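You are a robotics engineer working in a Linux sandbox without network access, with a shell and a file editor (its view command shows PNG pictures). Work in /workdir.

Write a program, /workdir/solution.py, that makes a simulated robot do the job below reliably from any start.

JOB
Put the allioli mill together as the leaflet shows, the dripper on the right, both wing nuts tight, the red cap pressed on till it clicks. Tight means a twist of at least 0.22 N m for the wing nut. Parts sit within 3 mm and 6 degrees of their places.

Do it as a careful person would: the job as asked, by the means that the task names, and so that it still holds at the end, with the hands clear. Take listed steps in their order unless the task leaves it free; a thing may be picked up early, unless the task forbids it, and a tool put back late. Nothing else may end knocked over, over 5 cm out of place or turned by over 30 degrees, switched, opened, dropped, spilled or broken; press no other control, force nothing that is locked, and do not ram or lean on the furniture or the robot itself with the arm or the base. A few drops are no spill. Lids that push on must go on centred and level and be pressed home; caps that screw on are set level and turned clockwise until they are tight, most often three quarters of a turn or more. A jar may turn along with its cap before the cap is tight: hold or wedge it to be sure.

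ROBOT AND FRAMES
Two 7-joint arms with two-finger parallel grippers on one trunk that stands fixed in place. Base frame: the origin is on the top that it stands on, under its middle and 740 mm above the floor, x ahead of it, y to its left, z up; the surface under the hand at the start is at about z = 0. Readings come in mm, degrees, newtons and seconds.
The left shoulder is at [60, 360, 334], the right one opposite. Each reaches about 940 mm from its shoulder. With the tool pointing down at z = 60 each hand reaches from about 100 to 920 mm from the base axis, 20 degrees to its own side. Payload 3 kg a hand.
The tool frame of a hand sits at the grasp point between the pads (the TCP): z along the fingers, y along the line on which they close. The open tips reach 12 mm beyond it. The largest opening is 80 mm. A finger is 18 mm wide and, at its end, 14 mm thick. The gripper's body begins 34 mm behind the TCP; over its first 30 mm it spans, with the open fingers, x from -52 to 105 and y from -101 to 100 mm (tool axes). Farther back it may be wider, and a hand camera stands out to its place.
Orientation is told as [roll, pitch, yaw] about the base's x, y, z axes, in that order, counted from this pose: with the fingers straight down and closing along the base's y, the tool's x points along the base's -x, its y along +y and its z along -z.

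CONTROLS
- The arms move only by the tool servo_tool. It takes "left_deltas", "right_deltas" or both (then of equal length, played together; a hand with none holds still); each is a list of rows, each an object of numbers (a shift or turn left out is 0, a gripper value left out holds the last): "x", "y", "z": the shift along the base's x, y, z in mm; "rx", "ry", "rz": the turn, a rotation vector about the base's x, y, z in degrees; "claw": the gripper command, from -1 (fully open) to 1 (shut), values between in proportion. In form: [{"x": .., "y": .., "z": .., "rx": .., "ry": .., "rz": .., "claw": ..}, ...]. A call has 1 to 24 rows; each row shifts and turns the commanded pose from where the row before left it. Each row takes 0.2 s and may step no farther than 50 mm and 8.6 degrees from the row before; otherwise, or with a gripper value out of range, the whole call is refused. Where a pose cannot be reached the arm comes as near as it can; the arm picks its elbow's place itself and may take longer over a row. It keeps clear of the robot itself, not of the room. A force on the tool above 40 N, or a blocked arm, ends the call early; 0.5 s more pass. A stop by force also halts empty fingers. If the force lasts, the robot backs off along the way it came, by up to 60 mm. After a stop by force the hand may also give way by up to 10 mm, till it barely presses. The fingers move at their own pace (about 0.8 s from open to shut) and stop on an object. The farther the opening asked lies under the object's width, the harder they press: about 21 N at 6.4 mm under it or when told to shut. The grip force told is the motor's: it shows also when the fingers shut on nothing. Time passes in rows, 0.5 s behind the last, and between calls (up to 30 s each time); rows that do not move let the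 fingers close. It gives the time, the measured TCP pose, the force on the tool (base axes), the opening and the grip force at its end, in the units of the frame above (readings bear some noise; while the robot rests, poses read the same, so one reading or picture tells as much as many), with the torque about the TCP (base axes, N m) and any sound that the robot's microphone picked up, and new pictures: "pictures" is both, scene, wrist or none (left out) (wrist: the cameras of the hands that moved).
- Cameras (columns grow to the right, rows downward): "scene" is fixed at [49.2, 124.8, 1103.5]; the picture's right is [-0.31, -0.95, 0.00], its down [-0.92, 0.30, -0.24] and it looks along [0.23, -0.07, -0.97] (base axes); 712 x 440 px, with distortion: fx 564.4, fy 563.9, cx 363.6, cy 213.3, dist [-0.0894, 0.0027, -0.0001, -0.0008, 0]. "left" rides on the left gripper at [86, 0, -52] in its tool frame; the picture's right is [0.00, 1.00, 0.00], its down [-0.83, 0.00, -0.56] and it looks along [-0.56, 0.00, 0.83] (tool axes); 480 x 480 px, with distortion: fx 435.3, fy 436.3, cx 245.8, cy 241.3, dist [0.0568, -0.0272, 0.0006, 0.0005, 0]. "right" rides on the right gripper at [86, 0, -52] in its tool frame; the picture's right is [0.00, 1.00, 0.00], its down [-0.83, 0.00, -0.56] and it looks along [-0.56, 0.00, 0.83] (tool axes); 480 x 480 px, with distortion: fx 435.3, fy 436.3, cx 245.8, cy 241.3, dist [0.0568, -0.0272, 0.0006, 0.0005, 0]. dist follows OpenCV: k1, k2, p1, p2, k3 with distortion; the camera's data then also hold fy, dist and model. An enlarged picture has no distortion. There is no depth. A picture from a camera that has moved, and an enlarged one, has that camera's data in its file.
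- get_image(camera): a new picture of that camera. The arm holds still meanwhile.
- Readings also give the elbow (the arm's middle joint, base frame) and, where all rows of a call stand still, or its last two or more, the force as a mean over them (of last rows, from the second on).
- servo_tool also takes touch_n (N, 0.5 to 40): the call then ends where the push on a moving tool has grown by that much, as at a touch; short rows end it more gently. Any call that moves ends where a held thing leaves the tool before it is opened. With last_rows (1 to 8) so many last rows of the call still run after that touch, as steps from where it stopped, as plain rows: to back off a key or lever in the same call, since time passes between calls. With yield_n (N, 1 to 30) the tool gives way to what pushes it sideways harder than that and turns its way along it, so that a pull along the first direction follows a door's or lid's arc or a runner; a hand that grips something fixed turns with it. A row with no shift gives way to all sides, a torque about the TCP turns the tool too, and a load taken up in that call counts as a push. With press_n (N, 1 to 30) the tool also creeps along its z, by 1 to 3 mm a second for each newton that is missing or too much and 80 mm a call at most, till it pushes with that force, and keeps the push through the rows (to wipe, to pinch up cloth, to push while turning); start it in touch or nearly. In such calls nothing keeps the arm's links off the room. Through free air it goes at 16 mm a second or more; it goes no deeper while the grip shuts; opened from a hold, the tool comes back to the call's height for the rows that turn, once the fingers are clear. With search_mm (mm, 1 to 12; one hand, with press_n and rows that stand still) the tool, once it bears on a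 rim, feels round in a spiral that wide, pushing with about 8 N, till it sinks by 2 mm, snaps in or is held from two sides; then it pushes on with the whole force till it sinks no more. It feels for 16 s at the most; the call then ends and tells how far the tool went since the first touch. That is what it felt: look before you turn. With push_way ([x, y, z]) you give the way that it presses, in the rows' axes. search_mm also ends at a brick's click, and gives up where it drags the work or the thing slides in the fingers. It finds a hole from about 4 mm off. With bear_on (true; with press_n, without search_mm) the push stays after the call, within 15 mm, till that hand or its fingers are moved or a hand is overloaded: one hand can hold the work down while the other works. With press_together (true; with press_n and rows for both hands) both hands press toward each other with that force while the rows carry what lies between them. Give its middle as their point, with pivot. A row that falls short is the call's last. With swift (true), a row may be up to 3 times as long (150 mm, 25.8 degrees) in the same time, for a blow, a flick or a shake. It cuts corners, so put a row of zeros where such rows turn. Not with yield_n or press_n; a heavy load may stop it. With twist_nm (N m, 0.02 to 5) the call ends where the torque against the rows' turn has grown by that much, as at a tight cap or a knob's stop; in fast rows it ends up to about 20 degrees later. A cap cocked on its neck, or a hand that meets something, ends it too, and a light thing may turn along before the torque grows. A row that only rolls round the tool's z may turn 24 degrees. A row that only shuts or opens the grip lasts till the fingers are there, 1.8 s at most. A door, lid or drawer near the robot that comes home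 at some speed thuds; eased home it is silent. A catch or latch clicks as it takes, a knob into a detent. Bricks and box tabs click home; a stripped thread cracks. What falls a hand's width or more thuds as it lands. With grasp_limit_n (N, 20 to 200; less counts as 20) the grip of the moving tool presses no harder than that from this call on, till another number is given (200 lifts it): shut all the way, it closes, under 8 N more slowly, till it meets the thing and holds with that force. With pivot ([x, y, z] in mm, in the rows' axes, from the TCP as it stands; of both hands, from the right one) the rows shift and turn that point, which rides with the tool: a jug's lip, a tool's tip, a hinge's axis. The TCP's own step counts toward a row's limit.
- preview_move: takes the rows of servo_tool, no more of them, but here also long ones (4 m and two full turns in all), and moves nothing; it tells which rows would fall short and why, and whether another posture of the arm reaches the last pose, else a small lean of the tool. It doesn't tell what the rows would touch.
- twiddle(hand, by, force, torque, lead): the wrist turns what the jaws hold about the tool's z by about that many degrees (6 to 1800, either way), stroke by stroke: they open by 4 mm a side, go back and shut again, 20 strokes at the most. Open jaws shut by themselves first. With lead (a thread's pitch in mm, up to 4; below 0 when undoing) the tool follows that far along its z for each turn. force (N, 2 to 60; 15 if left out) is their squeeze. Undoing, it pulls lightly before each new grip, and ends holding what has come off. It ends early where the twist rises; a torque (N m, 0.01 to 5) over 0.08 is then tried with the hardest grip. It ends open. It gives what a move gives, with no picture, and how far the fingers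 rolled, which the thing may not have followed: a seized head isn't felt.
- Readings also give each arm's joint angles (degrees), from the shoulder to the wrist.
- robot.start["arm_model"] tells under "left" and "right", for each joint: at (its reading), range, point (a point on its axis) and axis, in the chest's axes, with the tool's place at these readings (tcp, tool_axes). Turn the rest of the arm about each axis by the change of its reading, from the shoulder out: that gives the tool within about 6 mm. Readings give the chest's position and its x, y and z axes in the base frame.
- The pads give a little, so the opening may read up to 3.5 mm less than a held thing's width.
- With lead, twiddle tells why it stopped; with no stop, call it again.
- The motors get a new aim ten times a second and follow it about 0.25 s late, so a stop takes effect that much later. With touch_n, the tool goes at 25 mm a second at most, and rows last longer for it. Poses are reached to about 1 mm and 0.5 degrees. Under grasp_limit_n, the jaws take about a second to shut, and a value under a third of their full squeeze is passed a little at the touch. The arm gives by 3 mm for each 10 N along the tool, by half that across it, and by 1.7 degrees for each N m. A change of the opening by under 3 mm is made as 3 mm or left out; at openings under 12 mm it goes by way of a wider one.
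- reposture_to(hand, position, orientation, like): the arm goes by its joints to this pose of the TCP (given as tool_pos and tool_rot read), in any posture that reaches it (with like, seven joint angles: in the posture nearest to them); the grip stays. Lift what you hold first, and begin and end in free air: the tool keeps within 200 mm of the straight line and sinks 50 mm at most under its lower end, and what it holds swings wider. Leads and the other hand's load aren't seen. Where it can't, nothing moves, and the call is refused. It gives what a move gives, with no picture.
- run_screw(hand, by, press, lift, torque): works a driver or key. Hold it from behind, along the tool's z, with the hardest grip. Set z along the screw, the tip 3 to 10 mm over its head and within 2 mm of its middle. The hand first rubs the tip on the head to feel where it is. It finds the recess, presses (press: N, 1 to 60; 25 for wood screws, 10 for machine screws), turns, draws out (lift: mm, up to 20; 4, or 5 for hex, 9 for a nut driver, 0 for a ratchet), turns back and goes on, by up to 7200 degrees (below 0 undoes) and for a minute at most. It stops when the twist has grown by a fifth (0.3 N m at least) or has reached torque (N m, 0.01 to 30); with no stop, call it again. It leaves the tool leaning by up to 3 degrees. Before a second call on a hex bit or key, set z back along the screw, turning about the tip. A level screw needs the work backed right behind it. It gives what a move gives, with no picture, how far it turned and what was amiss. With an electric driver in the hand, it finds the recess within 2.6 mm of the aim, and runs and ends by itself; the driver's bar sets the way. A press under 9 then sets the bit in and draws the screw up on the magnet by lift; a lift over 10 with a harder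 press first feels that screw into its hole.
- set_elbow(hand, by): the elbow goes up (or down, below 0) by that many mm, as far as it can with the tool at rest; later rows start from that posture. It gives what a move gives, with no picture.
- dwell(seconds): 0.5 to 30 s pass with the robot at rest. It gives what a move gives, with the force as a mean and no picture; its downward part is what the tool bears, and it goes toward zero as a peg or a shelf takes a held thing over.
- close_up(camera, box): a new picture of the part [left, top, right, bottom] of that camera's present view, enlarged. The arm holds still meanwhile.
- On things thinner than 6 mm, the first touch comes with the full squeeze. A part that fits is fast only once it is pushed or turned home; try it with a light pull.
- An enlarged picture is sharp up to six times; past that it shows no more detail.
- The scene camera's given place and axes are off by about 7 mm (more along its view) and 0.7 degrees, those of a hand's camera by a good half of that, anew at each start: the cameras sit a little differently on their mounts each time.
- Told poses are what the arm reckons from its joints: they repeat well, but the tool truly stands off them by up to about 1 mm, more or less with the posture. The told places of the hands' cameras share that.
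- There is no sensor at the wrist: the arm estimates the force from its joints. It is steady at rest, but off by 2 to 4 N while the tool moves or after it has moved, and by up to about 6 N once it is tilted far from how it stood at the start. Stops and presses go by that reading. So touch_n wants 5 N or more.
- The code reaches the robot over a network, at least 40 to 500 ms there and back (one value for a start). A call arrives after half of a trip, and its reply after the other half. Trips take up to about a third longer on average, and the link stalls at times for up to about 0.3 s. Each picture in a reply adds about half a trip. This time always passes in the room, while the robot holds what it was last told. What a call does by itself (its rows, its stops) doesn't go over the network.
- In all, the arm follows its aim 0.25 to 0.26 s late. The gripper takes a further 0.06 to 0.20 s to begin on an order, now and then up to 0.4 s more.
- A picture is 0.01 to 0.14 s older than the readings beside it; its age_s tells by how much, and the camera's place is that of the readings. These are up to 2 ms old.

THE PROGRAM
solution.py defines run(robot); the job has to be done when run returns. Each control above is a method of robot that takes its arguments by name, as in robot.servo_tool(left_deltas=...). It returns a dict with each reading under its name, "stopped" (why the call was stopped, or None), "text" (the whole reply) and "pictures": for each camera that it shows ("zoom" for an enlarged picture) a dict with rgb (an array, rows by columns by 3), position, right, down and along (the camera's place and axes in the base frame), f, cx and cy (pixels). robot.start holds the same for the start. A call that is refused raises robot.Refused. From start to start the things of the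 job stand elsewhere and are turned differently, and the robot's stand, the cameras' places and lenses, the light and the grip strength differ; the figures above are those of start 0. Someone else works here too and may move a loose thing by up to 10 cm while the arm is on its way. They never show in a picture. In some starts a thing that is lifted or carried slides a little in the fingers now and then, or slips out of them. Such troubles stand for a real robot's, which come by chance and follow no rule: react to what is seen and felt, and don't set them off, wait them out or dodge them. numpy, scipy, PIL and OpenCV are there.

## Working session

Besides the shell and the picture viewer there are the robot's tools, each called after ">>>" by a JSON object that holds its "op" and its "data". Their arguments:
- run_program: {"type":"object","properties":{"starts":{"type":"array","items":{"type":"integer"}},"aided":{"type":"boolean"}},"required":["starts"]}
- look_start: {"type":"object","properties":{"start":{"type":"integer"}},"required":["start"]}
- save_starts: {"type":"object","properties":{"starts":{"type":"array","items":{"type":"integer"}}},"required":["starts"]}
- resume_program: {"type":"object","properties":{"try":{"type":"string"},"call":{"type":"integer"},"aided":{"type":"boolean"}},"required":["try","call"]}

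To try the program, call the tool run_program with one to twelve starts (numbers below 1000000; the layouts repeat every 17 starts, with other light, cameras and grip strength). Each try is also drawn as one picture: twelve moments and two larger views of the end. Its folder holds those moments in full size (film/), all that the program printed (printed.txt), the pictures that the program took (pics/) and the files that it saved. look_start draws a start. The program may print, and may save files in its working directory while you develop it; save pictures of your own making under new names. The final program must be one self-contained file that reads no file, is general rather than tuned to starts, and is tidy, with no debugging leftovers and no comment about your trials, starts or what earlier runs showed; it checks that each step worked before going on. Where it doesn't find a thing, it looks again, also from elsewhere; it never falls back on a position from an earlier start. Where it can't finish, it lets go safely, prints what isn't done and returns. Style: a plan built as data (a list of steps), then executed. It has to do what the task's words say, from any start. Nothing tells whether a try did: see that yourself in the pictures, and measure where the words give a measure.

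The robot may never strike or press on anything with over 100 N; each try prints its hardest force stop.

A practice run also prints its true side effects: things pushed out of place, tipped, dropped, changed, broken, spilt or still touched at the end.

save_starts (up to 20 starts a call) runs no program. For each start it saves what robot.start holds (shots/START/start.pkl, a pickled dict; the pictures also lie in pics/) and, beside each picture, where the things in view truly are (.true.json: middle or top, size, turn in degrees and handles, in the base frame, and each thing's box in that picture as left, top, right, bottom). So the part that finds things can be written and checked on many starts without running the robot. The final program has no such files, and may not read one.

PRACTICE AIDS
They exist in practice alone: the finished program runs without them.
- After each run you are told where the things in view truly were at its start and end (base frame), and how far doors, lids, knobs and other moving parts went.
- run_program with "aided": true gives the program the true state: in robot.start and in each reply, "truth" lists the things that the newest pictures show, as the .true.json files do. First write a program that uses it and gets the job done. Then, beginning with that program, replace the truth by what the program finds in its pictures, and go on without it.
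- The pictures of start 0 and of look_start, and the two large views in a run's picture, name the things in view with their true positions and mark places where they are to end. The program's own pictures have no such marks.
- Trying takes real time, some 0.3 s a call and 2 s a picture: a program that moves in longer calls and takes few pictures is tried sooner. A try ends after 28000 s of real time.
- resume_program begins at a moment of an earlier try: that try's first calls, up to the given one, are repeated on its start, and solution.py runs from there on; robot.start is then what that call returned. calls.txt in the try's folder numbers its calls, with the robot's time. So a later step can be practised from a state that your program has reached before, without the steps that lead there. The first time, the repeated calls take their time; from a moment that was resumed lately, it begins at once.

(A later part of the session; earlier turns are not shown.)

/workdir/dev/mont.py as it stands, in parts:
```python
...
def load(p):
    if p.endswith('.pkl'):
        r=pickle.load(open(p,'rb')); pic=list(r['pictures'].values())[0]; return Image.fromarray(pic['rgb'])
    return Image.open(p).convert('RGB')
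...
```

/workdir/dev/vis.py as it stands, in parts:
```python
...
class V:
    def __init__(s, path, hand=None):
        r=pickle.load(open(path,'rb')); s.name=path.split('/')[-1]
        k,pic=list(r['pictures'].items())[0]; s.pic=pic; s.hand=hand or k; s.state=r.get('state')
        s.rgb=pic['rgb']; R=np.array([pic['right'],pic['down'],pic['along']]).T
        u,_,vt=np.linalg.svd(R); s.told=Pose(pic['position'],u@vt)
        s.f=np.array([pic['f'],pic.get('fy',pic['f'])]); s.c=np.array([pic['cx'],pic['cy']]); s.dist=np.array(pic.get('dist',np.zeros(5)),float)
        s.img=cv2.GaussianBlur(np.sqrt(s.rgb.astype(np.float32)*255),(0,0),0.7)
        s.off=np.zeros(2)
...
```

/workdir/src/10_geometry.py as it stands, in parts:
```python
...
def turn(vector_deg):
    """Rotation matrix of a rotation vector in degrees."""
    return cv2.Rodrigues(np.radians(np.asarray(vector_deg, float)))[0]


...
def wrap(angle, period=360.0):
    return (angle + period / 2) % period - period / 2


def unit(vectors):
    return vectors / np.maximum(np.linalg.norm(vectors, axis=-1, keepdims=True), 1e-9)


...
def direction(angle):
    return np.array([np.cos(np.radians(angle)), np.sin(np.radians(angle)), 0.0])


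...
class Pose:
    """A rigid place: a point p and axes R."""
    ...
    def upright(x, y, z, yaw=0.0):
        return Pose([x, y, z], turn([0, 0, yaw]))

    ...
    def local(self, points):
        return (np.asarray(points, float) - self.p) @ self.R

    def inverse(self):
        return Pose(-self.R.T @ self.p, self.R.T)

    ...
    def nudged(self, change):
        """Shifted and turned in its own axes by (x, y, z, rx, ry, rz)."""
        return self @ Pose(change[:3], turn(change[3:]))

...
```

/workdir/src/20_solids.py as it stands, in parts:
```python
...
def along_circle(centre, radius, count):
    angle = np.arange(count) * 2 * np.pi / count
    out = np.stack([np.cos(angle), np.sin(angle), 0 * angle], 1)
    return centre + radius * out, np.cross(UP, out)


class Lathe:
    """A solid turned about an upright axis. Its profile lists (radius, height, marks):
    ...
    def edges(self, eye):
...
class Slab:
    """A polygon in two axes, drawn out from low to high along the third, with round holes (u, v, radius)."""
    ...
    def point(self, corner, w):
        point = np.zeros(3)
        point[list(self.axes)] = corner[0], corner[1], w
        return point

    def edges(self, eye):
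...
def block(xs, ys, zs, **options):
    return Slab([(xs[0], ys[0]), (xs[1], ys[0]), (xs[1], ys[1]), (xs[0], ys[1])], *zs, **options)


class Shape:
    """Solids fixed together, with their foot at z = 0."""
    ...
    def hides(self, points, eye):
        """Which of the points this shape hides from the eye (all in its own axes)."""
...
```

```bash
cd /workdir && cat > src/30_parts.py <<'EOF'


# ------------------------------------------------------- the mill's parts

def dots(xs, ys, z):
    return np.array([(x, y, z) for x in xs for y in ys], float)


def hoop(radii, z, at=(0, 0)):
    return np.vstack([along_circle(np.array([at[0], at[1], z]), r, max(6, round(r)))[0] for r in radii])


def border(half_x, half_y, z):
    xs, ys = np.linspace(-half_x, half_x, 15), np.linspace(-half_y, half_y, 7)
    return np.vstack([dots(xs, (-half_y, half_y), z), dots((-half_x, half_x), ys, z)])


Drum = namedtuple('Drum', 'x y radius bottom top')
Crate = namedtuple('Crate', 'middle half slope', defaults=(0.0,))
Pinch = namedtuple('Pinch', 'height floor width margin rim across', defaults=(0.0, None))
Kind = namedtuple('Kind', 'name shape tints bulk period pinch rest sunk', defaults=(None, 0.0, -1.0))
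Kind.__doc__ = """What a sort of thing looks like and how it is held.
tints: (colour, points, weight) seen from above; a weight below zero means 'not this colour'.
bulk: rough solids to keep clear of.  period: the turn after which it looks the same (0: round).
pinch: where the pads take it.  rest: the height of its foot before use.  sunk: hidden up to there."""

POST_X, POST_TOP, STUD_TOP, BRIDGE_TOP = 85.0, 106.0, 132.0, 120.0
DRIPPER_X = 36.0

BASE = Kind(
    'base',
    Shape(block((-110, 110), (-65, 65), (0, 16), pitch=6),
          Lathe([(36.5, 16, ''), (42, 16, ''), (42, 25, 'c'), (36.5, 25, 'c')], pitch=3),
          *[Lathe([(0, 16, ''), (12.5, 16, ''), (8, 22, 's'), (8, POST_TOP, 'c'), (3, POST_TOP, 's'),
                   (3, STUD_TOP - 2, ''), (2, STUD_TOP, 'c'), (0, STUD_TOP, '')], at=(x, 0), pitch=2.5)
            for x in (-POST_X, POST_X)],
          *[Lathe([(0, 16, ''), (4.2, 16, ''), (4.2, 19.3, 'c'), (0, 19.3, '')], at=(x, y))
            for x in (-97, 97) for y in (-52, 52)]),
    [('brown', dots(np.linspace(-104, 104, 17), (-59, -46, 46, 59), 16), 1), ('yellow', hoop([39], 25), 1),
     ('brown', border(118, 73, 16), -0.7)],
    [Crate((0, 0, 8), (110, 65, 8)), Drum(0, 0, 42, 0, 25)]
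    + [Drum(x, 0, r, 0, top) for x in (-POST_X, POST_X) for r, top in ((8.5, POST_TOP), (3, STUD_TOP))],
    180, sunk=1)

LEAFLET = Kind(
    'leaflet',
    Shape(Slab([(-96.4, 5.4), (55.4, 264), (56.4, 264), (-95.4, 5.4)], -210, 210, axes=(1, 2, 0), pitch=8)),
    [('pale', dots(np.linspace(-203, 203, 30), [-92], 13), 1),
     ('pale', dots(np.linspace(-203, 203, 30), [-76], 40), 0.4),
     ('blue', dots(np.linspace(-203, 203, 30), [-108], 5), 1),
     ('blue', dots((-222, 222), (-92, -80, -68), 13), 0.5)],
    [Crate((0, -14, 131), (212, 153, 9), 60.0), Crate((0, 60, 110), (212, 38, 110))],
    360)

HOLDER = Kind(
    'holder',
    Shape(block((-75, 75), (-35, 35), (0, 11.5), pitch=4),
          Lathe([(18, 11, ''), (25, 11, 's'), (25, 98, 'c'), (18, 98, '')], at=(40, 0)),
          Lathe([(7, 11, ''), (14, 11, 's'), (14, 38, ''), (7, 38, '')], at=(-45, 0))),
    [('brown', dots(np.linspace(-70, 70, 15), (-30, 30), 12), 1), ('brown', hoop([23.5], 98, (40, 0)), 0.5),
     ('brown', border(83, 43, 12), -0.8)],
    [Crate((0, 0, 6), (75, 35, 6)), Drum(40, 0, 25, 0, 98), Drum(-45, 0, 14, 0, 38)],
    360, sunk=1)

MORTAR = Kind(
    'mortar',
    Shape(Lathe([(0, 0, ''), (34.5, 0, 'cs'), (34.5, 8, 's'), (45.5, 30, 's'), (50.4, 50, 's'), (51.5, 62, 'c'),
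                 (45.9, 62, 'c'), (44, 48, ''), (26, 14, ''), (0, 14, '')], pitch=2.5)),
    [('yellow', hoop([40, 48], 62), 1), ('yellow', hoop([58], 62), -0.7)],
    [Drum(0, 0, 36, 0, 12), Drum(0, 0, 46, 12, 30), Drum(0, 0, 52, 30, 62)],
    0, Pinch(height=55, floor=44, width=7, margin=11, rim=48))

RING = Kind(
    'splash ring',
    Shape(Lathe([(41.5, 0, 'c'), (44.5, 0, ''), (45, 7, ''), (51.1, 7, 'c'), (51.1, 10, 'c'), (45.7, 10, 's'),
                 (45.7, 26, 'c'), (41.5, 26, 'c')], pitch=2.5)),
    [('pale', hoop([43.6], 26), 1), ('blue', hoop([8, 18], 0), 0.7), ('pale', hoop([59], 10), -0.5)],
    [Drum(0, 0, 51, 0, 10), Drum(0, 0, 46, 0, 26)],
    0, Pinch(height=19, floor=11.5, width=5, margin=10, rim=43.3))

BRIDGE = Kind(
    'bridge',
    Shape(block((-100, 100), (-26, 26), (0, 14), pitch=3,
                holes=[(0, 0, 17.9), (DRIPPER_X, 0, 7.3), (-POST_X, 0, 3.8), (POST_X, 0, 3.8)])),
    [('wood', np.vstack([dots(np.linspace(-95, 95, 20), (-22, 22), 14), dots((-70, -36, 60), [0], 14)]), 1),
     ('wood', hoop([6], 14), -0.4), ('wood', border(106, 32, 14), -0.7)],
    [Crate((0, 0, 7), (100, 26, 7))],
    360, Pinch(height=7, floor=0.5, width=52, margin=10, across=90), rest=14)

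WING = [(7.4, 2.6), (18.7, 11), (18.7, 22), (12.6, 22), (7.4, 11.8)]
NUT = Kind(
    'wing nut',
    Shape(Lathe([(3.25, 0, ''), (8.5, 0, 'cs'), (8.5, 12, 'c'), (3.25, 12, 'c')], pitch=1),
          *[Slab([(side * x, z) for x, z in WING], -1.65, 1.65, axes=(0, 2, 1), pitch=1.5) for side in (-1, 1)]),
    [('yellow', hoop([6], 12), 1), ('blue', dots((-15, -12, 12, 15), [0], 17), -0.6),
     ('blue', np.vstack([hoop([27], 8), dots((-10, 0, 10), (-16, 16), 8)]), 1)],
    [Drum(0, 0, 8.5, 0, 12), Crate((0, 0, 13), (19, 2, 9))],
    180, Pinch(height=14, floor=2, width=37.4, margin=7, across=0))

BEATER = Kind(
    'beater',
    Shape(Slab([(-6.5, 0), (6.5, 0), (14.8, 9), (14.8, 28), (7.5, 39), (-7.5, 39), (-14.8, 28), (-14.8, 9)],
               -4, 4, axes=(0, 2, 1)),
          Lathe([(0, 39, ''), (4, 39, 's'), (4, 71, ''), (15.3, 71, 'cs'), (17.5, 74, 's'), (17.5, 83, ''),
                 (21.5, 83, 'cs'), (21.5, 88, 'c'), (9, 88, 'cs'), (9, 142, 'c'), (2.9, 142, ''), (2.9, 153, 's'),
                 (2.9, 162, ''), (2, 164, 'c'), (0, 164, '')], pitch=1.5),
          block((-4, 4), (-4, 4), (142, 152), pitch=1)),
    [('pale', hoop([14, 19], 88), 1), ('wood', dots((-4, 4), (-4, 4), 115), 0.6), ('pale', hoop([26], 84), -0.7)],
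    [Drum(0, 0, 15.5, 0, 71), Drum(0, 0, 21.5, 71, 88), Drum(0, 0, 9, 88, 142), Drum(0, 0, 5.7, 142, 152),
     Drum(0, 0, 3, 152, 164)],
    180, Pinch(height=133, floor=124, width=18, margin=10), rest=15, sunk=82)

DRIPPER = Kind(
    'dripper',
    Shape(Lathe([(0, 0, ''), (1.9, 0, 'cs'), (6.7, 11, 's'), (6.7, 22, ''), (10.4, 22, 'cs'), (10.4, 25, 's'),
                 (20, 40, 's'), (20, 62, 'c'), (16.9, 62, 'c'), (16.9, 41, ''), (5, 28, ''), (0, 28, '')],
                pitch=1.5)),
    [('yellow', hoop([13, 18.5], 62), 1), ('yellow', hoop([26], 62), -0.8)],
    [Drum(0, 0, 7, 0, 22), Drum(0, 0, 20, 22, 62)],
    0, Pinch(height=53, floor=43, width=40, margin=8), rest=16, sunk=24)

LID = Kind(
    'dripper lid',
    Shape(Lathe([(0, 0, ''), (14.7, 0, 'cs'), (16.2, 2, 's'), (16.2, 7, ''), (20, 7, 'cs'), (20, 10, 'c'),
                 (6.5, 10, 'cs'), (6.5, 21.5, 'c'), (5, 23, 'c'), (0, 23, '')], pitch=1.2)),
    [('green', hoop([9, 16], 10), 1), ('green', hoop([26], 10), -0.7)],
    [Drum(0, 0, 20, 0, 10), Drum(0, 0, 6.5, 0, 23)],
    0, Pinch(height=17, floor=11.2, width=13, margin=8))

KNOB_X = -49.3
CRANK = Kind(
    'crank',
    Shape(block((-11, 11), (-11, 11), (0, 10), pitch=1.5), block((-4.5, 4.5), (-4.5, 4.5), (9.9, 10), pitch=1),
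          block((-57, -11), (-7, 7), (0, 5), pitch=2),
          Lathe([(0, 5, ''), (6, 5, 's'), (9.5, 12, 's'), (9.5, 37, 'c'), (7, 40, 'c'), (0, 40, '')],
                at=(KNOB_X, 0), pitch=1.5)),
    [('green', np.vstack([dots((-8, 8), (-8, 0, 8), 8), dots((-30, -22, -15), (-3, 3), 8)]), 1),
     ('wood', hoop([5], 37, (KNOB_X, 0)), 0.8), ('green', dots((-25, -5, 17), (-17, 17), 8), -0.5)],
    [Crate((0, 0, 5), (11, 11, 5)), Crate((-30, 0, 3), (27, 7, 3)), Drum(KNOB_X, 0, 9.5, 0, 40)],
    360, Pinch(height=6, floor=1.5, width=22, margin=8, across=90))

CAP = Kind(
    'red cap',
    Shape(Lathe([(3.5, 0, 'c'), (9, 0, 'cs'), (9, 14, 'cs'), (6, 17, 'c'), (0, 17, ''), (0, 12, ''), (3.5, 12, '')],
                pitch=1)),
    [('red', hoop([2, 6], 15), 1), ('red', hoop([18], 10), -0.4), ('blue', hoop([20], 8), 0.4)],
    [Drum(0, 0, 9, 0, 17)],
    0, Pinch(height=9, floor=2, width=18, margin=7))

KINDS = [BASE, LEAFLET, HOLDER, MORTAR, RING, BRIDGE, NUT, BEATER, DRIPPER, LID, CRANK, CAP]

# One finger, in the tool's axes, with its pad at y = 0; a little oversize, to mask it in pictures.
FINGER = Shape(Slab([(-1.2, 12.8), (15, 12.8), (15, -9), (28, -27), (28, -40), (9, -40), (9, -14), (-1.2, -11.5)],
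                    -11, 11, axes=(1, 2, 0)))
EOF
cat > src/40_vision.py <<'EOF'


# ------------------------------------------------------------------ vision

TABLE_TINT = np.array([0.80, 1.0, 1.19], np.float32)
# colour: (hue from, hue to, least saturation, most saturation, least brightness, most brightness)
COLOURS = {
    'blue': (185, 235, 0.17, 1.0, 0.3, 3.0),
    'pale': (-60, 300, 0.0, 0.16, 0.8, 4.0),
    'yellow': (36, 75, 0.2, 1.0, 0.15, 4.0),
    'wood': (20, 42, 0.2, 0.62, 0.85, 4.0),
    'brown': (0, 38, 0.15, 0.75, 0.1, 0.95),
    'green': (90, 172, 0.18, 1.0, 0.1, 3.0),
    'red': (-25, 13, 0.33, 1.0, 0.3, 4.0),
}
FLAT = (3, 3, 0, 0, 0, 6)

Match = namedtuple('Match', 'pose support seen')


class View:
    """One picture, with the place of its camera and of the fingers that stand in its way."""

    def __init__(self, picture, mount=np.zeros(6), fingers=()):
        axes = np.array([picture['right'], picture['down'], picture['along']], float).T
        self.told = Pose(picture['position'], Rotation.from_matrix(axes).as_matrix())
        self.camera = self.told.nudged(mount)
        self.fingers = list(fingers)
        self.focal = np.array([picture['f'], picture.get('fy', picture['f'])], float)
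        self.centre = np.array([picture['cx'], picture['cy']], float)
        self.distortion = np.array(picture.get('dist', np.zeros(5)), float)
        self.rgb = np.asarray(picture['rgb'], np.float32)
        self.size = np.array(self.rgb.shape[1::-1])
        self.image = cv2.GaussianBlur(np.sqrt(self.rgb * 255), (0, 0), 0.8)
        dx, dy = (cv2.Sobel(self.image, cv2.CV_32F, *order, scale=1 / 8) for order in ((1, 0), (0, 1)))
        energy = (dx * dx + dy * dy).sum(2)
        self.grain = max(2.5, 2.5 * float(np.sqrt(np.median(energy))))
        lines = np.dstack([(dx * dx - dy * dy).sum(2), 2 * (dx * dy).sum(2)])
        self.lines = lines / (energy + (2 * self.grain) ** 2)[..., None]
        self.masks = {}

    def pixels(self, seen):
        """Pixels of points given in the camera's axes."""
        flat = np.clip(seen[..., :2] / np.maximum(seen[..., 2:], 1.0), -1.2, 1.2)
        x, y = flat[..., 0], flat[..., 1]
        square = x * x + y * y
        k1, k2, p1, p2, k3 = self.distortion
        gain = 1 + square * (k1 + square * (k2 + square * k3))
        bent = np.stack([x * gain + 2 * p1 * x * y + p2 * (square + 2 * x * x),
                         y * gain + p1 * (square + 2 * y * y) + 2 * p2 * x * y], -1)
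        return bent * self.focal + self.centre

    def project(self, points):
        return self.pixels(self.camera.local(points))

    def inside(self, pixels, margin=3):
        return ((pixels > margin) & (pixels < self.size - 1 - margin)).all(-1)

    def covered(self, points, blockers=()):
        """Which of the points are out of the picture or behind a finger or a blocker."""
        covered = ~self.inside(self.project(points)) | (self.camera.local(points)[:, 2] < 15)
        for shape, pose in self.fingers + list(blockers):
            rest = np.flatnonzero(~covered)
            covered[rest] = shape.hides(pose.local(points[rest]), pose.local(self.camera.p))
        return covered

    def mask(self, colour):
        """Where the picture has that colour, the table serving as the grey card; 'clear': free of fingers."""
        if not self.masks:
            smooth = cv2.GaussianBlur(self.rgb, (0, 0), 0.8)
            red, green, blue = smooth[::3, ::3].reshape(-1, 3).T
            table = smooth[::3, ::3].reshape(-1, 3)[(blue > 1.2 * red) & (blue > 1.03 * green)]
            level = np.median(table, 0) if len(table) > 500 else TABLE_TINT * np.median(green)
            hue, saturation, value = cv2.split(cv2.cvtColor(smooth * (TABLE_TINT / level), cv2.COLOR_RGB2HSV))
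            hue = np.where(hue > 300, hue - 360, hue)
            for name, (h0, h1, s0, s1, v0, v1) in COLOURS.items():
                self.masks[name] = ((hue >= h0) & (hue <= h1) & (saturation >= s0) & (saturation <= s1)
                                    & (value >= v0) & (value <= v1)).astype(np.float32)
            self.masks['clear'] = np.ones(hue.shape, np.float32)
            for shape, pose in self.fingers:
                corners = self.project(pose(shape.edges(np.zeros(3))[0]))
                cv2.fillConvexPoly(self.masks['clear'], cv2.convexHull(corners.astype(np.int32)), 0)
        return self.masks[colour]

    def edge_offsets(self, pixels, normals, reach):
        """For each pixel, the distance along its normal to the likeliest edge, and that edge's weight."""
        steps = np.arange(-reach - 1, reach + 1.01, 0.5)
        sideways = normals[:, ::-1] * (-1, 1)
        spots = pixels[:, None] + steps[:, None] * normals[:, None]
        profile = sum(sample(self.image, spots + side * sideways[:, None]) for side in (-1, 0, 1)) / 3
        slope = np.linalg.norm(profile[:, 2:] - profile[:, :-2], axis=2)
        steps = steps[2:-2]
        before, here, after = slope[:, :-2], slope[:, 1:-1], slope[:, 2:]
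        merit = ((here >= before) & (here > after)) * np.sqrt(here) * np.exp(-1.2 * (steps / reach) ** 2)
        best = np.arange(len(pixels)), merit.argmax(1)
        bend = np.minimum(before[best] - 2 * here[best] + after[best], -1e-6)
        weight = np.clip((here[best] - 0.6 * self.grain) / (3 * self.grain), 0, 1) * (merit[best] > 0)
        return steps[best[1]] + np.clip(0.25 * (before[best] - after[best]) / bend, -0.5, 0.5), weight

    def best_shift(self, pixels, normals, reach):
        """The shift in the picture, up to reach, that lays the most points on edges of their direction."""
        step = max(1.0, reach / 14)
        lines = cv2.GaussianBlur(self.lines, (0, 0), 0.6 * step)
        span = np.arange(-round(reach / step), round(reach / step) + 1) * step
        shifts = np.stack(np.meshgrid(span, span), -1).reshape(-1, 2)
        doubled = np.stack([normals[:, 0] ** 2 - normals[:, 1] ** 2, 2 * normals.prod(1)], 1)
        merit = (sample(lines, pixels[:, None] + shifts, 0) * doubled[:, None]).sum(2).mean(0)
        return shifts[np.argmax(merit * (1 - 0.12 * (shifts ** 2).sum(1) / reach ** 2))]


def sample(image, pixels, outside=None):
    """The image's values at a table of pixels."""
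    mode = dict(borderMode=cv2.BORDER_REPLICATE) if outside is None else dict(borderValue=outside)
    return cv2.remap(image, pixels.astype(np.float32), None, cv2.INTER_LINEAR, **mode)


class Sight:
    """A shape in a view; placing gives its pose in the camera's axes for a change of the unknowns."""

    def __init__(self, view, shape, placing, blockers=(), sunk=-1.0):
        self.view, self.shape, self.placing, self.blockers, self.sunk = view, shape, placing, blockers, sunk

    def trace(self, change):
        """The edge points that show, their pixels and their normals in the picture."""
        pose = self.placing(change)
        eye = pose.inverse().p
        points, tangents = self.shape.edges(eye)
        shown = points[:, 2] > self.sunk
        shown[shown] = ~self.view.covered((self.view.camera @ pose)(points[shown]), self.blockers)
        shown[shown] = ~self.shape.hides(points[shown], eye)
        points, tangents = points[shown], tangents[shown]
        pixels = self.view.pixels(pose(points))
        along = unit(self.view.pixels(pose(points + 0.1 * tangents)) - pixels)
        return points, pixels, along[:, ::-1] * (1, -1)

    def slopes(self, change, free, points, pixels, normals):
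        """How far each point moves along its normal with each free unknown."""
        moved = [self.view.pixels(self.placing(change + 0.01 * np.eye(len(change))[k])(points)) for k in free]
        return np.stack([((spots - pixels) * normals).sum(1) / 0.01 for spots in moved], 1)

    def support(self, change):
        """The share of its edge points that lie on an edge of the picture, and their number."""
        _, pixels, normals = self.trace(change)
        if len(pixels) < 8:
            return 0.0, len(pixels)
        offsets, weights = self.view.edge_offsets(pixels, normals, 3)
        return float(np.mean((np.abs(offsets) < 1.3) * np.minimum(1, 3 * weights))), len(pixels)


def align(sights, spread, search):
    """The change of the unknowns that lays the shapes on the pictures' edges.
    spread: how far each unknown is expected to be off; search: how many pixels to look around."""
    spread = np.array(spread, float)
    free = np.flatnonzero(spread)
    change = np.zeros(len(spread))
    for stage, reach in enumerate((search, 7, 5, 4, 3, 2.5, 2.5)):
        slopes, offsets, weights = [], [], []
        for sight in sights:
            points, pixels, normals = sight.trace(change)
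            if len(points) < 8:
                continue
            if stage == 0:
                found = normals @ sight.view.best_shift(pixels, normals, reach), np.ones(len(points))
            else:
                found = sight.view.edge_offsets(pixels, normals, reach)
            slopes.append(sight.slopes(change, free, points, pixels, normals))
            offsets.append(found[0])
            weights.append(found[1] * min(1.0, 60 / len(points)))
        if not slopes:
            break
        slopes, offsets, weights = np.vstack(slopes), np.concatenate(offsets), np.concatenate(weights)
        noise = 3.0 if stage == 0 else max(0.6, reach / 4)
        step = np.zeros(len(free))
        for _ in range(1 if stage == 0 else 6):
            trust = weights / noise ** 2
            if stage:
                trust = trust / (1 + ((offsets - slopes @ step) / (1.3 * noise)) ** 2) ** 2
            step = np.linalg.solve(slopes.T @ (slopes * trust[:, None]) + np.diag(spread[free] ** -2),
                                   slopes.T @ (trust * offsets) - change[free] / spread[free] ** 2)
        change[free] += step
    return change


def fit(views, shape, pose, spread, search_mm, blockers=(), sunk=-1.0, about=None):
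    """The pose near the given one at which the shape matches the views; spread is in the axes of about."""
    about = about or pose
    within = about.inverse() @ pose
    sights = [Sight(view, shape, lambda change, back=view.camera.inverse(): back @ about.nudged(change) @ within,
                    blockers, sunk) for view in views]
    middle = pose((shape.low + shape.high) / 2)
    scale = views[0].focal[0] / max(70.0, np.linalg.norm(middle - views[0].camera.p))
    change = align(sights, spread, max(3.0, search_mm * scale))
    supports, counts = np.array([sight.support(change) for sight in sights]).T
    support = float(supports @ counts / max(counts.sum(), 1))
    return Match(about.nudged(change) @ within, support, int(counts.sum()))


def tint_agreement(view, kind, pose):
    """From 0 to 1: how well the colours in the view suit a thing at that pose."""
    total = score = 0.0
    for colour, points, weight in kind.tints:
        pixels = view.project(pose(points))[None]
        clear = sample(view.mask('clear'), pixels, 0)[0]
        if clear.mean() > 0.25:
            share = (sample(view.mask(colour), pixels, 0)[0] * clear).sum() / clear.sum()
            score += abs(weight) * (share if weight > 0 else 1 - share)
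            total += abs(weight)
    return score / total if total else 0.0


def likely_places(view, kind, around, span, count, height):
    """Upright poses within span of a point at which the colours best suit that kind of thing."""
    extent = max(np.abs(points[:, :2]).max() for _, points, _ in kind.tints) * 1.42
    cell = 2.0 if extent < 100 else 3.0 if extent < 200 else 5.0
    half = int(extent / cell) + 2
    steps = np.arange(-int(span / cell) - half, int(span / cell) + half + 1) * cell
    grid = np.stack(np.meshgrid(around[0] + steps, around[1] + steps, indexing='ij'), -1)
    layers = []
    for colour, points, weight in kind.tints:
        pixels = view.project(np.dstack([grid, np.full(grid.shape[:2], points[0, 2] + height)]))
        clear = sample(view.mask('clear'), pixels, 0)
        agrees = sample(view.mask(colour), pixels, 0)
        layers.append((clear * (agrees if weight > 0 else 1 - agrees) + (1 - clear) * 0.55, points, abs(weight)))
    yaws = np.arange(0, kind.period, min(20.0, 400 / extent * cell / 2)) if kind.period else [0.0]
    size = len(steps) - 2 * half
    best, best_yaw = np.zeros((size, size), np.float32), np.zeros((size, size))
    for yaw in yaws:
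        merit = 0
        for layer, points, weight in layers:
            cells = np.round(points @ turn([0, 0, yaw]).T / cell).astype(int)[:, :2] + half
            merit = merit + sum(layer[i:i + size, j:j + size] for i, j in cells) * (weight / len(cells))
        best_yaw[merit > best] = yaw
        best = np.maximum(best, merit)
    best /= sum(layer[2] for layer in layers)
    places = []
    for _ in range(count):
        i, j = np.unravel_index(best.argmax(), best.shape)
        if best[i, j] < 0.66:
            break
        places.append(Pose.upright(*grid[i + half, j + half], height, best_yaw[i, j]))
        cv2.circle(best, (int(j), int(i)), int(max(24, extent / 3) / cell), 0, -1)
    return places


def fit_standing(view, kind, pose, search_mm, blockers=()):
    """Fits a thing that stands upright at a known height; the support also counts its colours."""
    spread = (search_mm, search_mm, 0, 0, 0, 8 if kind.period else 0)
    match = fit([view], kind.shape, pose, spread, search_mm, blockers, kind.sunk)
    colours = np.clip((tint_agreement(view, kind, match.pose) - 0.55) / 0.25, 0, 1)
    return match._replace(support=match.support * colours * min(1.0, match.seen / 25))


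def seek(view, kind, around, span, count=1, height=None):
    """The best matches of that kind of thing, standing within span of a point."""
    matches = []
    for pose in likely_places(view, kind, around, span, count + 2, kind.rest if height is None else height):
        turns = {BRIDGE.name: (0, 180), HOLDER.name: (0, 180), NUT.name: (0, 60, 120),
                 BEATER.name: (0, 30, 60)}.get(kind.name, (0,))
        match = max((fit_standing(view, kind, pose.nudged([0, 0, 0, 0, 0, angle]), 5) for angle in turns),
                    key=lambda tried: tried.support)
        if match.support > 0.4 and all(match.pose.gap(other.pose)[0] > 15 for other in matches):
            matches.append(match)
    return sorted(matches, key=lambda match: -match.support)[:count]


def finger_places(tool, opening):
    return [(FINGER, tool @ Pose([0, side * opening / 2, 0], turn([0, 0, 90 - 90 * side]))) for side in (-1, 1)]
EOF
cat > dev/lib.py <<'EOF'
import glob, pickle, time, sys
for _f in sorted(glob.glob('/workdir/src/*.py')): exec(compile(open(_f).read(),_f,'exec'))
def loadview(f, mount=np.zeros(6), hand=None):
    r=pickle.load(open(f,'rb')); k,pic=list(r['pictures'].items())[0]; hand=hand or k; st=r['state']
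    tool=Pose(st[hand+'_tool_pos'],Rotation.from_euler('xyz',st[hand+'_tool_rot'],degrees=True).as_matrix()@TOOL_DOWN)
    v=View(pic,mount,finger_places(tool,st[hand+'_opening'])); v.truth=r.get('truth'); v.tool=tool
    return v
def overlay(view, items, scale=2, crop=None, blockers=()):
    im=cv2.resize(view.rgb.astype(np.uint8),None,fx=scale,fy=scale,interpolation=cv2.INTER_CUBIC)
    for shape,pose,*rest in items:
        s=Sight(view,shape,lambda c:view.camera.inverse()@pose,blockers,rest[0] if rest else -1); _,px,_=s.trace(None)
        for u in px: cv2.circle(im,tuple(np.round(((u+0.5)*scale-0.5)*4).astype(int)),4,(255,0,255),-1,cv2.LINE_AA,2)
    return np.ascontiguousarray(im[::-1,::-1])
def sheet(ims,cols=3,size=480,out='/tmp/m.png'):
    rows=(len(ims)+cols-1)//cols; W=np.zeros((rows*size,min(cols,len(ims))*size,3),np.uint8)
    for j,im in enumerate(ims):
        s=size/max(im.shape[:2]); im=cv2.resize(np.ascontiguousarray(im),None,fx=s,fy=s,interpolation=cv2.INTER_AREA)[:size,:size]
        W[(j//cols)*size:(j//cols)*size+im.shape[0],(j%cols)*size:(j%cols)*size+im.shape[1]]=im
    cv2.imwrite(out,W[...,::-1])
TRUE={'small yellow mortar':MORTAR,'splash ring':RING,'mill bridge':BRIDGE,'amber oil dripper':DRIPPER,'dripper lid':LID,'beater':BEATER,'green crank':CRANK,'wing nut':NUT,'red hub cap':CAP,'allioli mill leaflet':LEAFLET,'beater holder':HOLDER}
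def true_pose(th):
    p=Pose.upright(*th['centre'][:2],th['foot_top_z'][0],th['yaw'])
    return p.nudged([23.9,0,0,0,0,0]) if th['name']=='green crank' else p
EOF
cat > dev/test_seek.py <<'EOF'
exec(open('/workdir/dev/lib.py').read())
from collections import defaultdict
res=defaultdict(list); T=defaultdict(float)
files=sorted(glob.glob(sys.argv[1]))
for f in files:
    v=loadview(f); c=v.camera; mid=c.p-c.R[:,2]*c.p[2]/c.R[2,2]
    for kind in KINDS:
        t=time.time(); ms=seek(v,kind,mid if kind is not LEAFLET else (600,mid[1]),280,2 if kind is NUT else 1); T[kind.name]+=time.time()-t
        tr=[true_pose(th) for th in v.truth if TRUE.get(th['name']) is kind]
        if kind is BASE:
            if ms: res['base'].append((f[-16:-4],ms[0].pose.p[:2].round(),round(ms[0].pose.yaw),round(ms[0].support,2)))
            continue
        for p in tr:
            P=p(kind.tints[0][1]); vis=1-v.covered(P).mean()
            hit=[m for m in ms if m.pose.gap(p)[0]<14]
            if hit: res[kind.name].append((hit[0].support,hit[0].pose.gap(p)[0],abs(wrap(hit[0].pose.yaw-p.yaw,90 if kind is BEATER else kind.period)) if kind.period else 0))
            elif vis>0.8: print('MISS',f[-16:-4],kind.name,round(vis,2),p.p)
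        for m in ms:
            if all(m.pose.gap(p)[0]>=14 for p in tr): print('FALSE',f[-16:-4],kind.name,m.pose.p.round(),round(m.support,2),m.seen,[p.p.round() for p in tr])
for k,a in res.items():
    if k=='base': print([(x[0],x[1].tolist(),x[2],x[3]) for x in a if 'l1' in x[0]]); continue
    a=np.array(a); print('%-12s n=%d support %s dist %s yaw %s t=%.2f'%(k,len(a),np.percentile(a[:,0],[0,10,50]).round(2),np.percentile(a[:,1],[50,100]).round(1),np.percentile(a[:,2],[50,90,100]).round(1),T[k]/len(files)))
EOF
time python3 dev/test_seek.py '/workdir/runs/009_*/s_*[01].pkl'
```

```text
FALSE start17/s_l0 leaflet [581.  87.   0.] 0.79 52 [array([588., 101.,   0.])]
FALSE start17/s_l0 wing nut [336. 292.   0.] 0.53 238 [array([262., -73.,   0.]), array([201.,  -9.,   0.])]
FALSE start17/s_l0 wing nut [243. 288.   0.] 0.42 205 [array([262., -73.,   0.]), array([201.,  -9.,   0.])]
FALSE start17/s_r0 leaflet [682. -15.   0.] 0.7 42 []
FALSE start17/s_r0 wing nut [409. -39.   0.] 0.42 175 [array([262., -73.,   0.]), array([201.,  -9.,   0.])]
FALSE start18/s_l0 leaflet [624.  53.   0.] 0.87 56 []
FALSE start18/s_l0 wing nut [217. 181.   0.] 0.58 214 [array([ 237., -196.,    0.]), array([ 185., -104.,    0.])]
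FALSE start18/s_l0 wing nut [212. 223.   0.] 0.58 207 [array([ 237., -196.,    0.]), array([ 185., -104.,    0.])]
MISS start18/s_l1 leaflet 0.87 [625.  46.   0.]
FALSE start18/s_l1 leaflet [619.  17.   0.] 1.0 89 [array([625.,  46.,   0.])]
FALSE start18/s_l1 dripper [ 443. -155.   16.] 0.54 103 [array([ 452., -174.,   16.])]
FALSE start19/s_l0 leaflet [684. 147.   0.] 0.6 68 []
FALSE start19/s_l0 holder [335.  52.   0.] 0.47 96 [array([ 419., -280.,    0.])]
FALSE start19/s_l0 wing nut [219. 247.   0.] 0.57 208 [array([ 252., -227.,    0.]), array([ 202., -157.,    0.])]
FALSE start19/s_l0 wing nut [164. 244.   0.] 0.55 232 [array([ 252., -227.,    0.]), array([ 202., -157.,    0.])]
FALSE start19/s_l1 beater [538. -98.  15.] 0.51 75 [array([ 422., -320.,   15.])]
FALSE start19/s_l1 crank [475. 259.   0.] 0.44 120 [array([ 235., -411.,    0.])]
FALSE start19/s_r0 leaflet [696. -88.   0.] 0.6 58 [array([590.,  20.,   0.])]
FALSE start20/s_l0 leaflet [595.  85.   0.] 0.86 51 []
FALSE start20/s_l0 wing nut [250. 251.   0.] 0.51 206 [array([ 210., -148.,    0.]), array([ 451., -100.,    0.])]
FALSE start20/s_l0 wing nut [259. 200.   0.] 0.47 213 [array([ 210., -148.,    0.]), array([ 451., -100.,    0.])]
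FALSE start20/s_r0 leaflet [700. -12.   0.] 0.49 35 [array([602.,  84.,   0.])]
FALSE start21/s_l0 wing nut [310. 187.   0.] 0.59 213 [array([146., -89.,   0.]), array([ 242., -211.,    0.])]
FALSE start21/s_l0 wing nut [286. 217.   0.] 0.57 206 [array([146., -89.,   0.]), array([ 242., -211.,    0.])]
FALSE start21/s_l1 leaflet [610. -31.   0.] 0.63 60 [array([610., -56.,   0.])]
FALSE start21/s_l1 crank [496. 222.   0.] 0.45 198 [array([ 309., -386.,    0.])]
FALSE start22/s_l0 leaflet [612.  30.   0.] 0.49 54 []
FALSE start22/s_l0 wing nut [247. 208.   0.] 0.58 209 [array([ 191., -103.,    0.]), array([ 363., -208.,    0.])]
FALSE start22/s_l0 wing nut [231. 222.   0.] 0.53 204 [array([ 191., -103.,    0.]), array([ 363., -208.,    0.])]
MISS start22/s_l1 holder 0.83 [ 458. -143.    0.]
FALSE start22/s_l1 beater [108. 241.  15.] 0.62 51 [array([ 462., -183.,   15.])]
FALSE start23/s_l0 leaflet [687.  74.   0.] 0.6 46 []
FALSE start23/s_l0 holder [306.  73.   0.] 0.47 191 [array([ 415., -210.,    0.])]
FALSE start23/s_l0 wing nut [269. 238.   0.] 0.6 216 [array([ 188., -139.,    0.]), array([ 298., -178.,    0.])]
FALSE start23/s_l0 wing nut [317. 242.   0.] 0.58 208 [array([ 188., -139.,    0.]), array([ 298., -178.,    0.])]
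FALSE start23/s_l0 beater [477. 166.  15.] 0.5 130 [array([ 409., -250.,   15.])]
FALSE start23/s_l1 holder [332. -41.   0.] 0.42 312 [array([ 415., -210.,    0.])]
FALSE start23/s_l1 beater [107. 238.  15.] 0.78 54 [array([ 409., -250.,   15.])]
FALSE start23/s_l1 crank [520. 226.   0.] 0.46 164 [array([ 321., -389.,    0.])]
MISS start23/s_r1 dripper 0.87 [ 421. -166.   16.]
FALSE start24/s_l0 leaflet [713. 103.   0.] 0.45 42 []
FALSE start24/s_l0 holder [283.  73.   0.] 0.42 220 [array([ 445., -227.,    0.])]
FALSE start24/s_l0 wing nut [200. 228.   0.] 0.57 218 [array([145., -67.,   0.]), array([ 357., -220.,    0.])]
FALSE start24/s_l0 wing nut [263. 219.   0.] 0.5 212 [array([145., -67.,   0.]), array([ 357., -220.,    0.])]
FALSE start24/s_l1 crank [471. 252.   0.] 0.4 167 [array([ 390., -419.,    0.])]
FALSE start24/s_r1 wing nut [ 524. -231.    0.] 0.48 18 [array([145., -67.,   0.]), array([ 357., -220.,    0.])]
FALSE start25/s_l0 leaflet [614.  45.   0.] 0.82 54 []
FALSE start25/s_l0 holder [335.  31.   0.] 0.53 86 [array([ 413., -285.,    0.])]
FALSE start25/s_l0 wing nut [297. 233.   0.] 0.69 216 [array([ 255., -190.,    0.]), array([ 421., -157.,    0.])]
FALSE start25/s_l0 wing nut [362. 210.   0.] 0.64 236 [array([ 255., -190.,    0.]), array([ 421., -157.,    0.])]
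MISS start25/s_l1 leaflet 0.87 [612.  41.   0.]
FALSE start25/s_l1 leaflet [612.  23.   0.] 1.0 92 [array([612.,  41.,   0.])]
FALSE start25/s_r0 leaflet [706. -86.   0.] 0.61 48 [array([612.,  41.,   0.])]
[('start17/s_l1', [302.0, 99.0], 90, np.float32(0.54)), ('start18/s_l1', [297.0, 7.0], 90, np.float32(0.9)), ('start19/s_l1', [302.0, 6.0], 90, np.float32(0.91)), ('start20/s_l1', [299.0, -2.0], 90, np.float32(0.7)), ('start21/s_l1', [301.0, 5.0], 90, np.float32(0.91)), ('start22/s_l1', [297.0, -1.0], 90, np.float32(0.86)), ('start23/s_l1', [302.0, -3.0], 90, np.float32(0.79)), ('start24/s_l1', [293.0, -1.0], 90, np.float32(0.91)), ('start25/s_l1', [299.0, -4.0], 90, np.float32(0.78))]
mortar       n=18 support [0.5  0.63 0.8 ] dist [ 5.4 12.2] yaw [0. 0. 0.] t=0.03
splash ring  n=9 support [0.6  0.66 0.86] dist [5.  8.1] yaw [0. 0. 0.] t=0.08
bridge       n=13 support [0.59 0.64 0.75] dist [5.9 9.1] yaw [0.2 0.5 0.7] t=0.18
leaflet      n=9 support [0.74 0.88 0.98] dist [ 6.6 10.6] yaw [0.2 0.4 0.5] t=0.11
holder       n=19 support [0.49 0.66 0.82] dist [3.3 6.8] yaw [0.3 2.  3.8] t=0.29
wing nut     n=50 support [0.59 0.78 0.89] dist [4.5 9.2] yaw [ 0.6  2.5 48.5] t=0.34
beater       n=17 support [0.67 0.81 0.86] dist [3.7 7.7] yaw [ 4.8 22.1 30.3] t=0.31
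dripper      n=19 support [0.44 0.6  0.94] dist [ 5. 12.] yaw [0. 0. 0.] t=0.05
dripper lid  n=22 support [0.68 0.79 0.88] dist [ 4.4 12.6] yaw [0. 0. 0.] t=0.04
crank        n=19 support [0.71 0.76 0.82] dist [4.3 7.2] yaw [0.4 0.8 1.6] t=0.14
red cap      n=21 support [0.51 0.73 0.8 ] dist [4.6 7.7] yaw [0. 0. 0.] t=0.04
real	1m4.792s
user	1m4.402s
sys	0m0.833s
```

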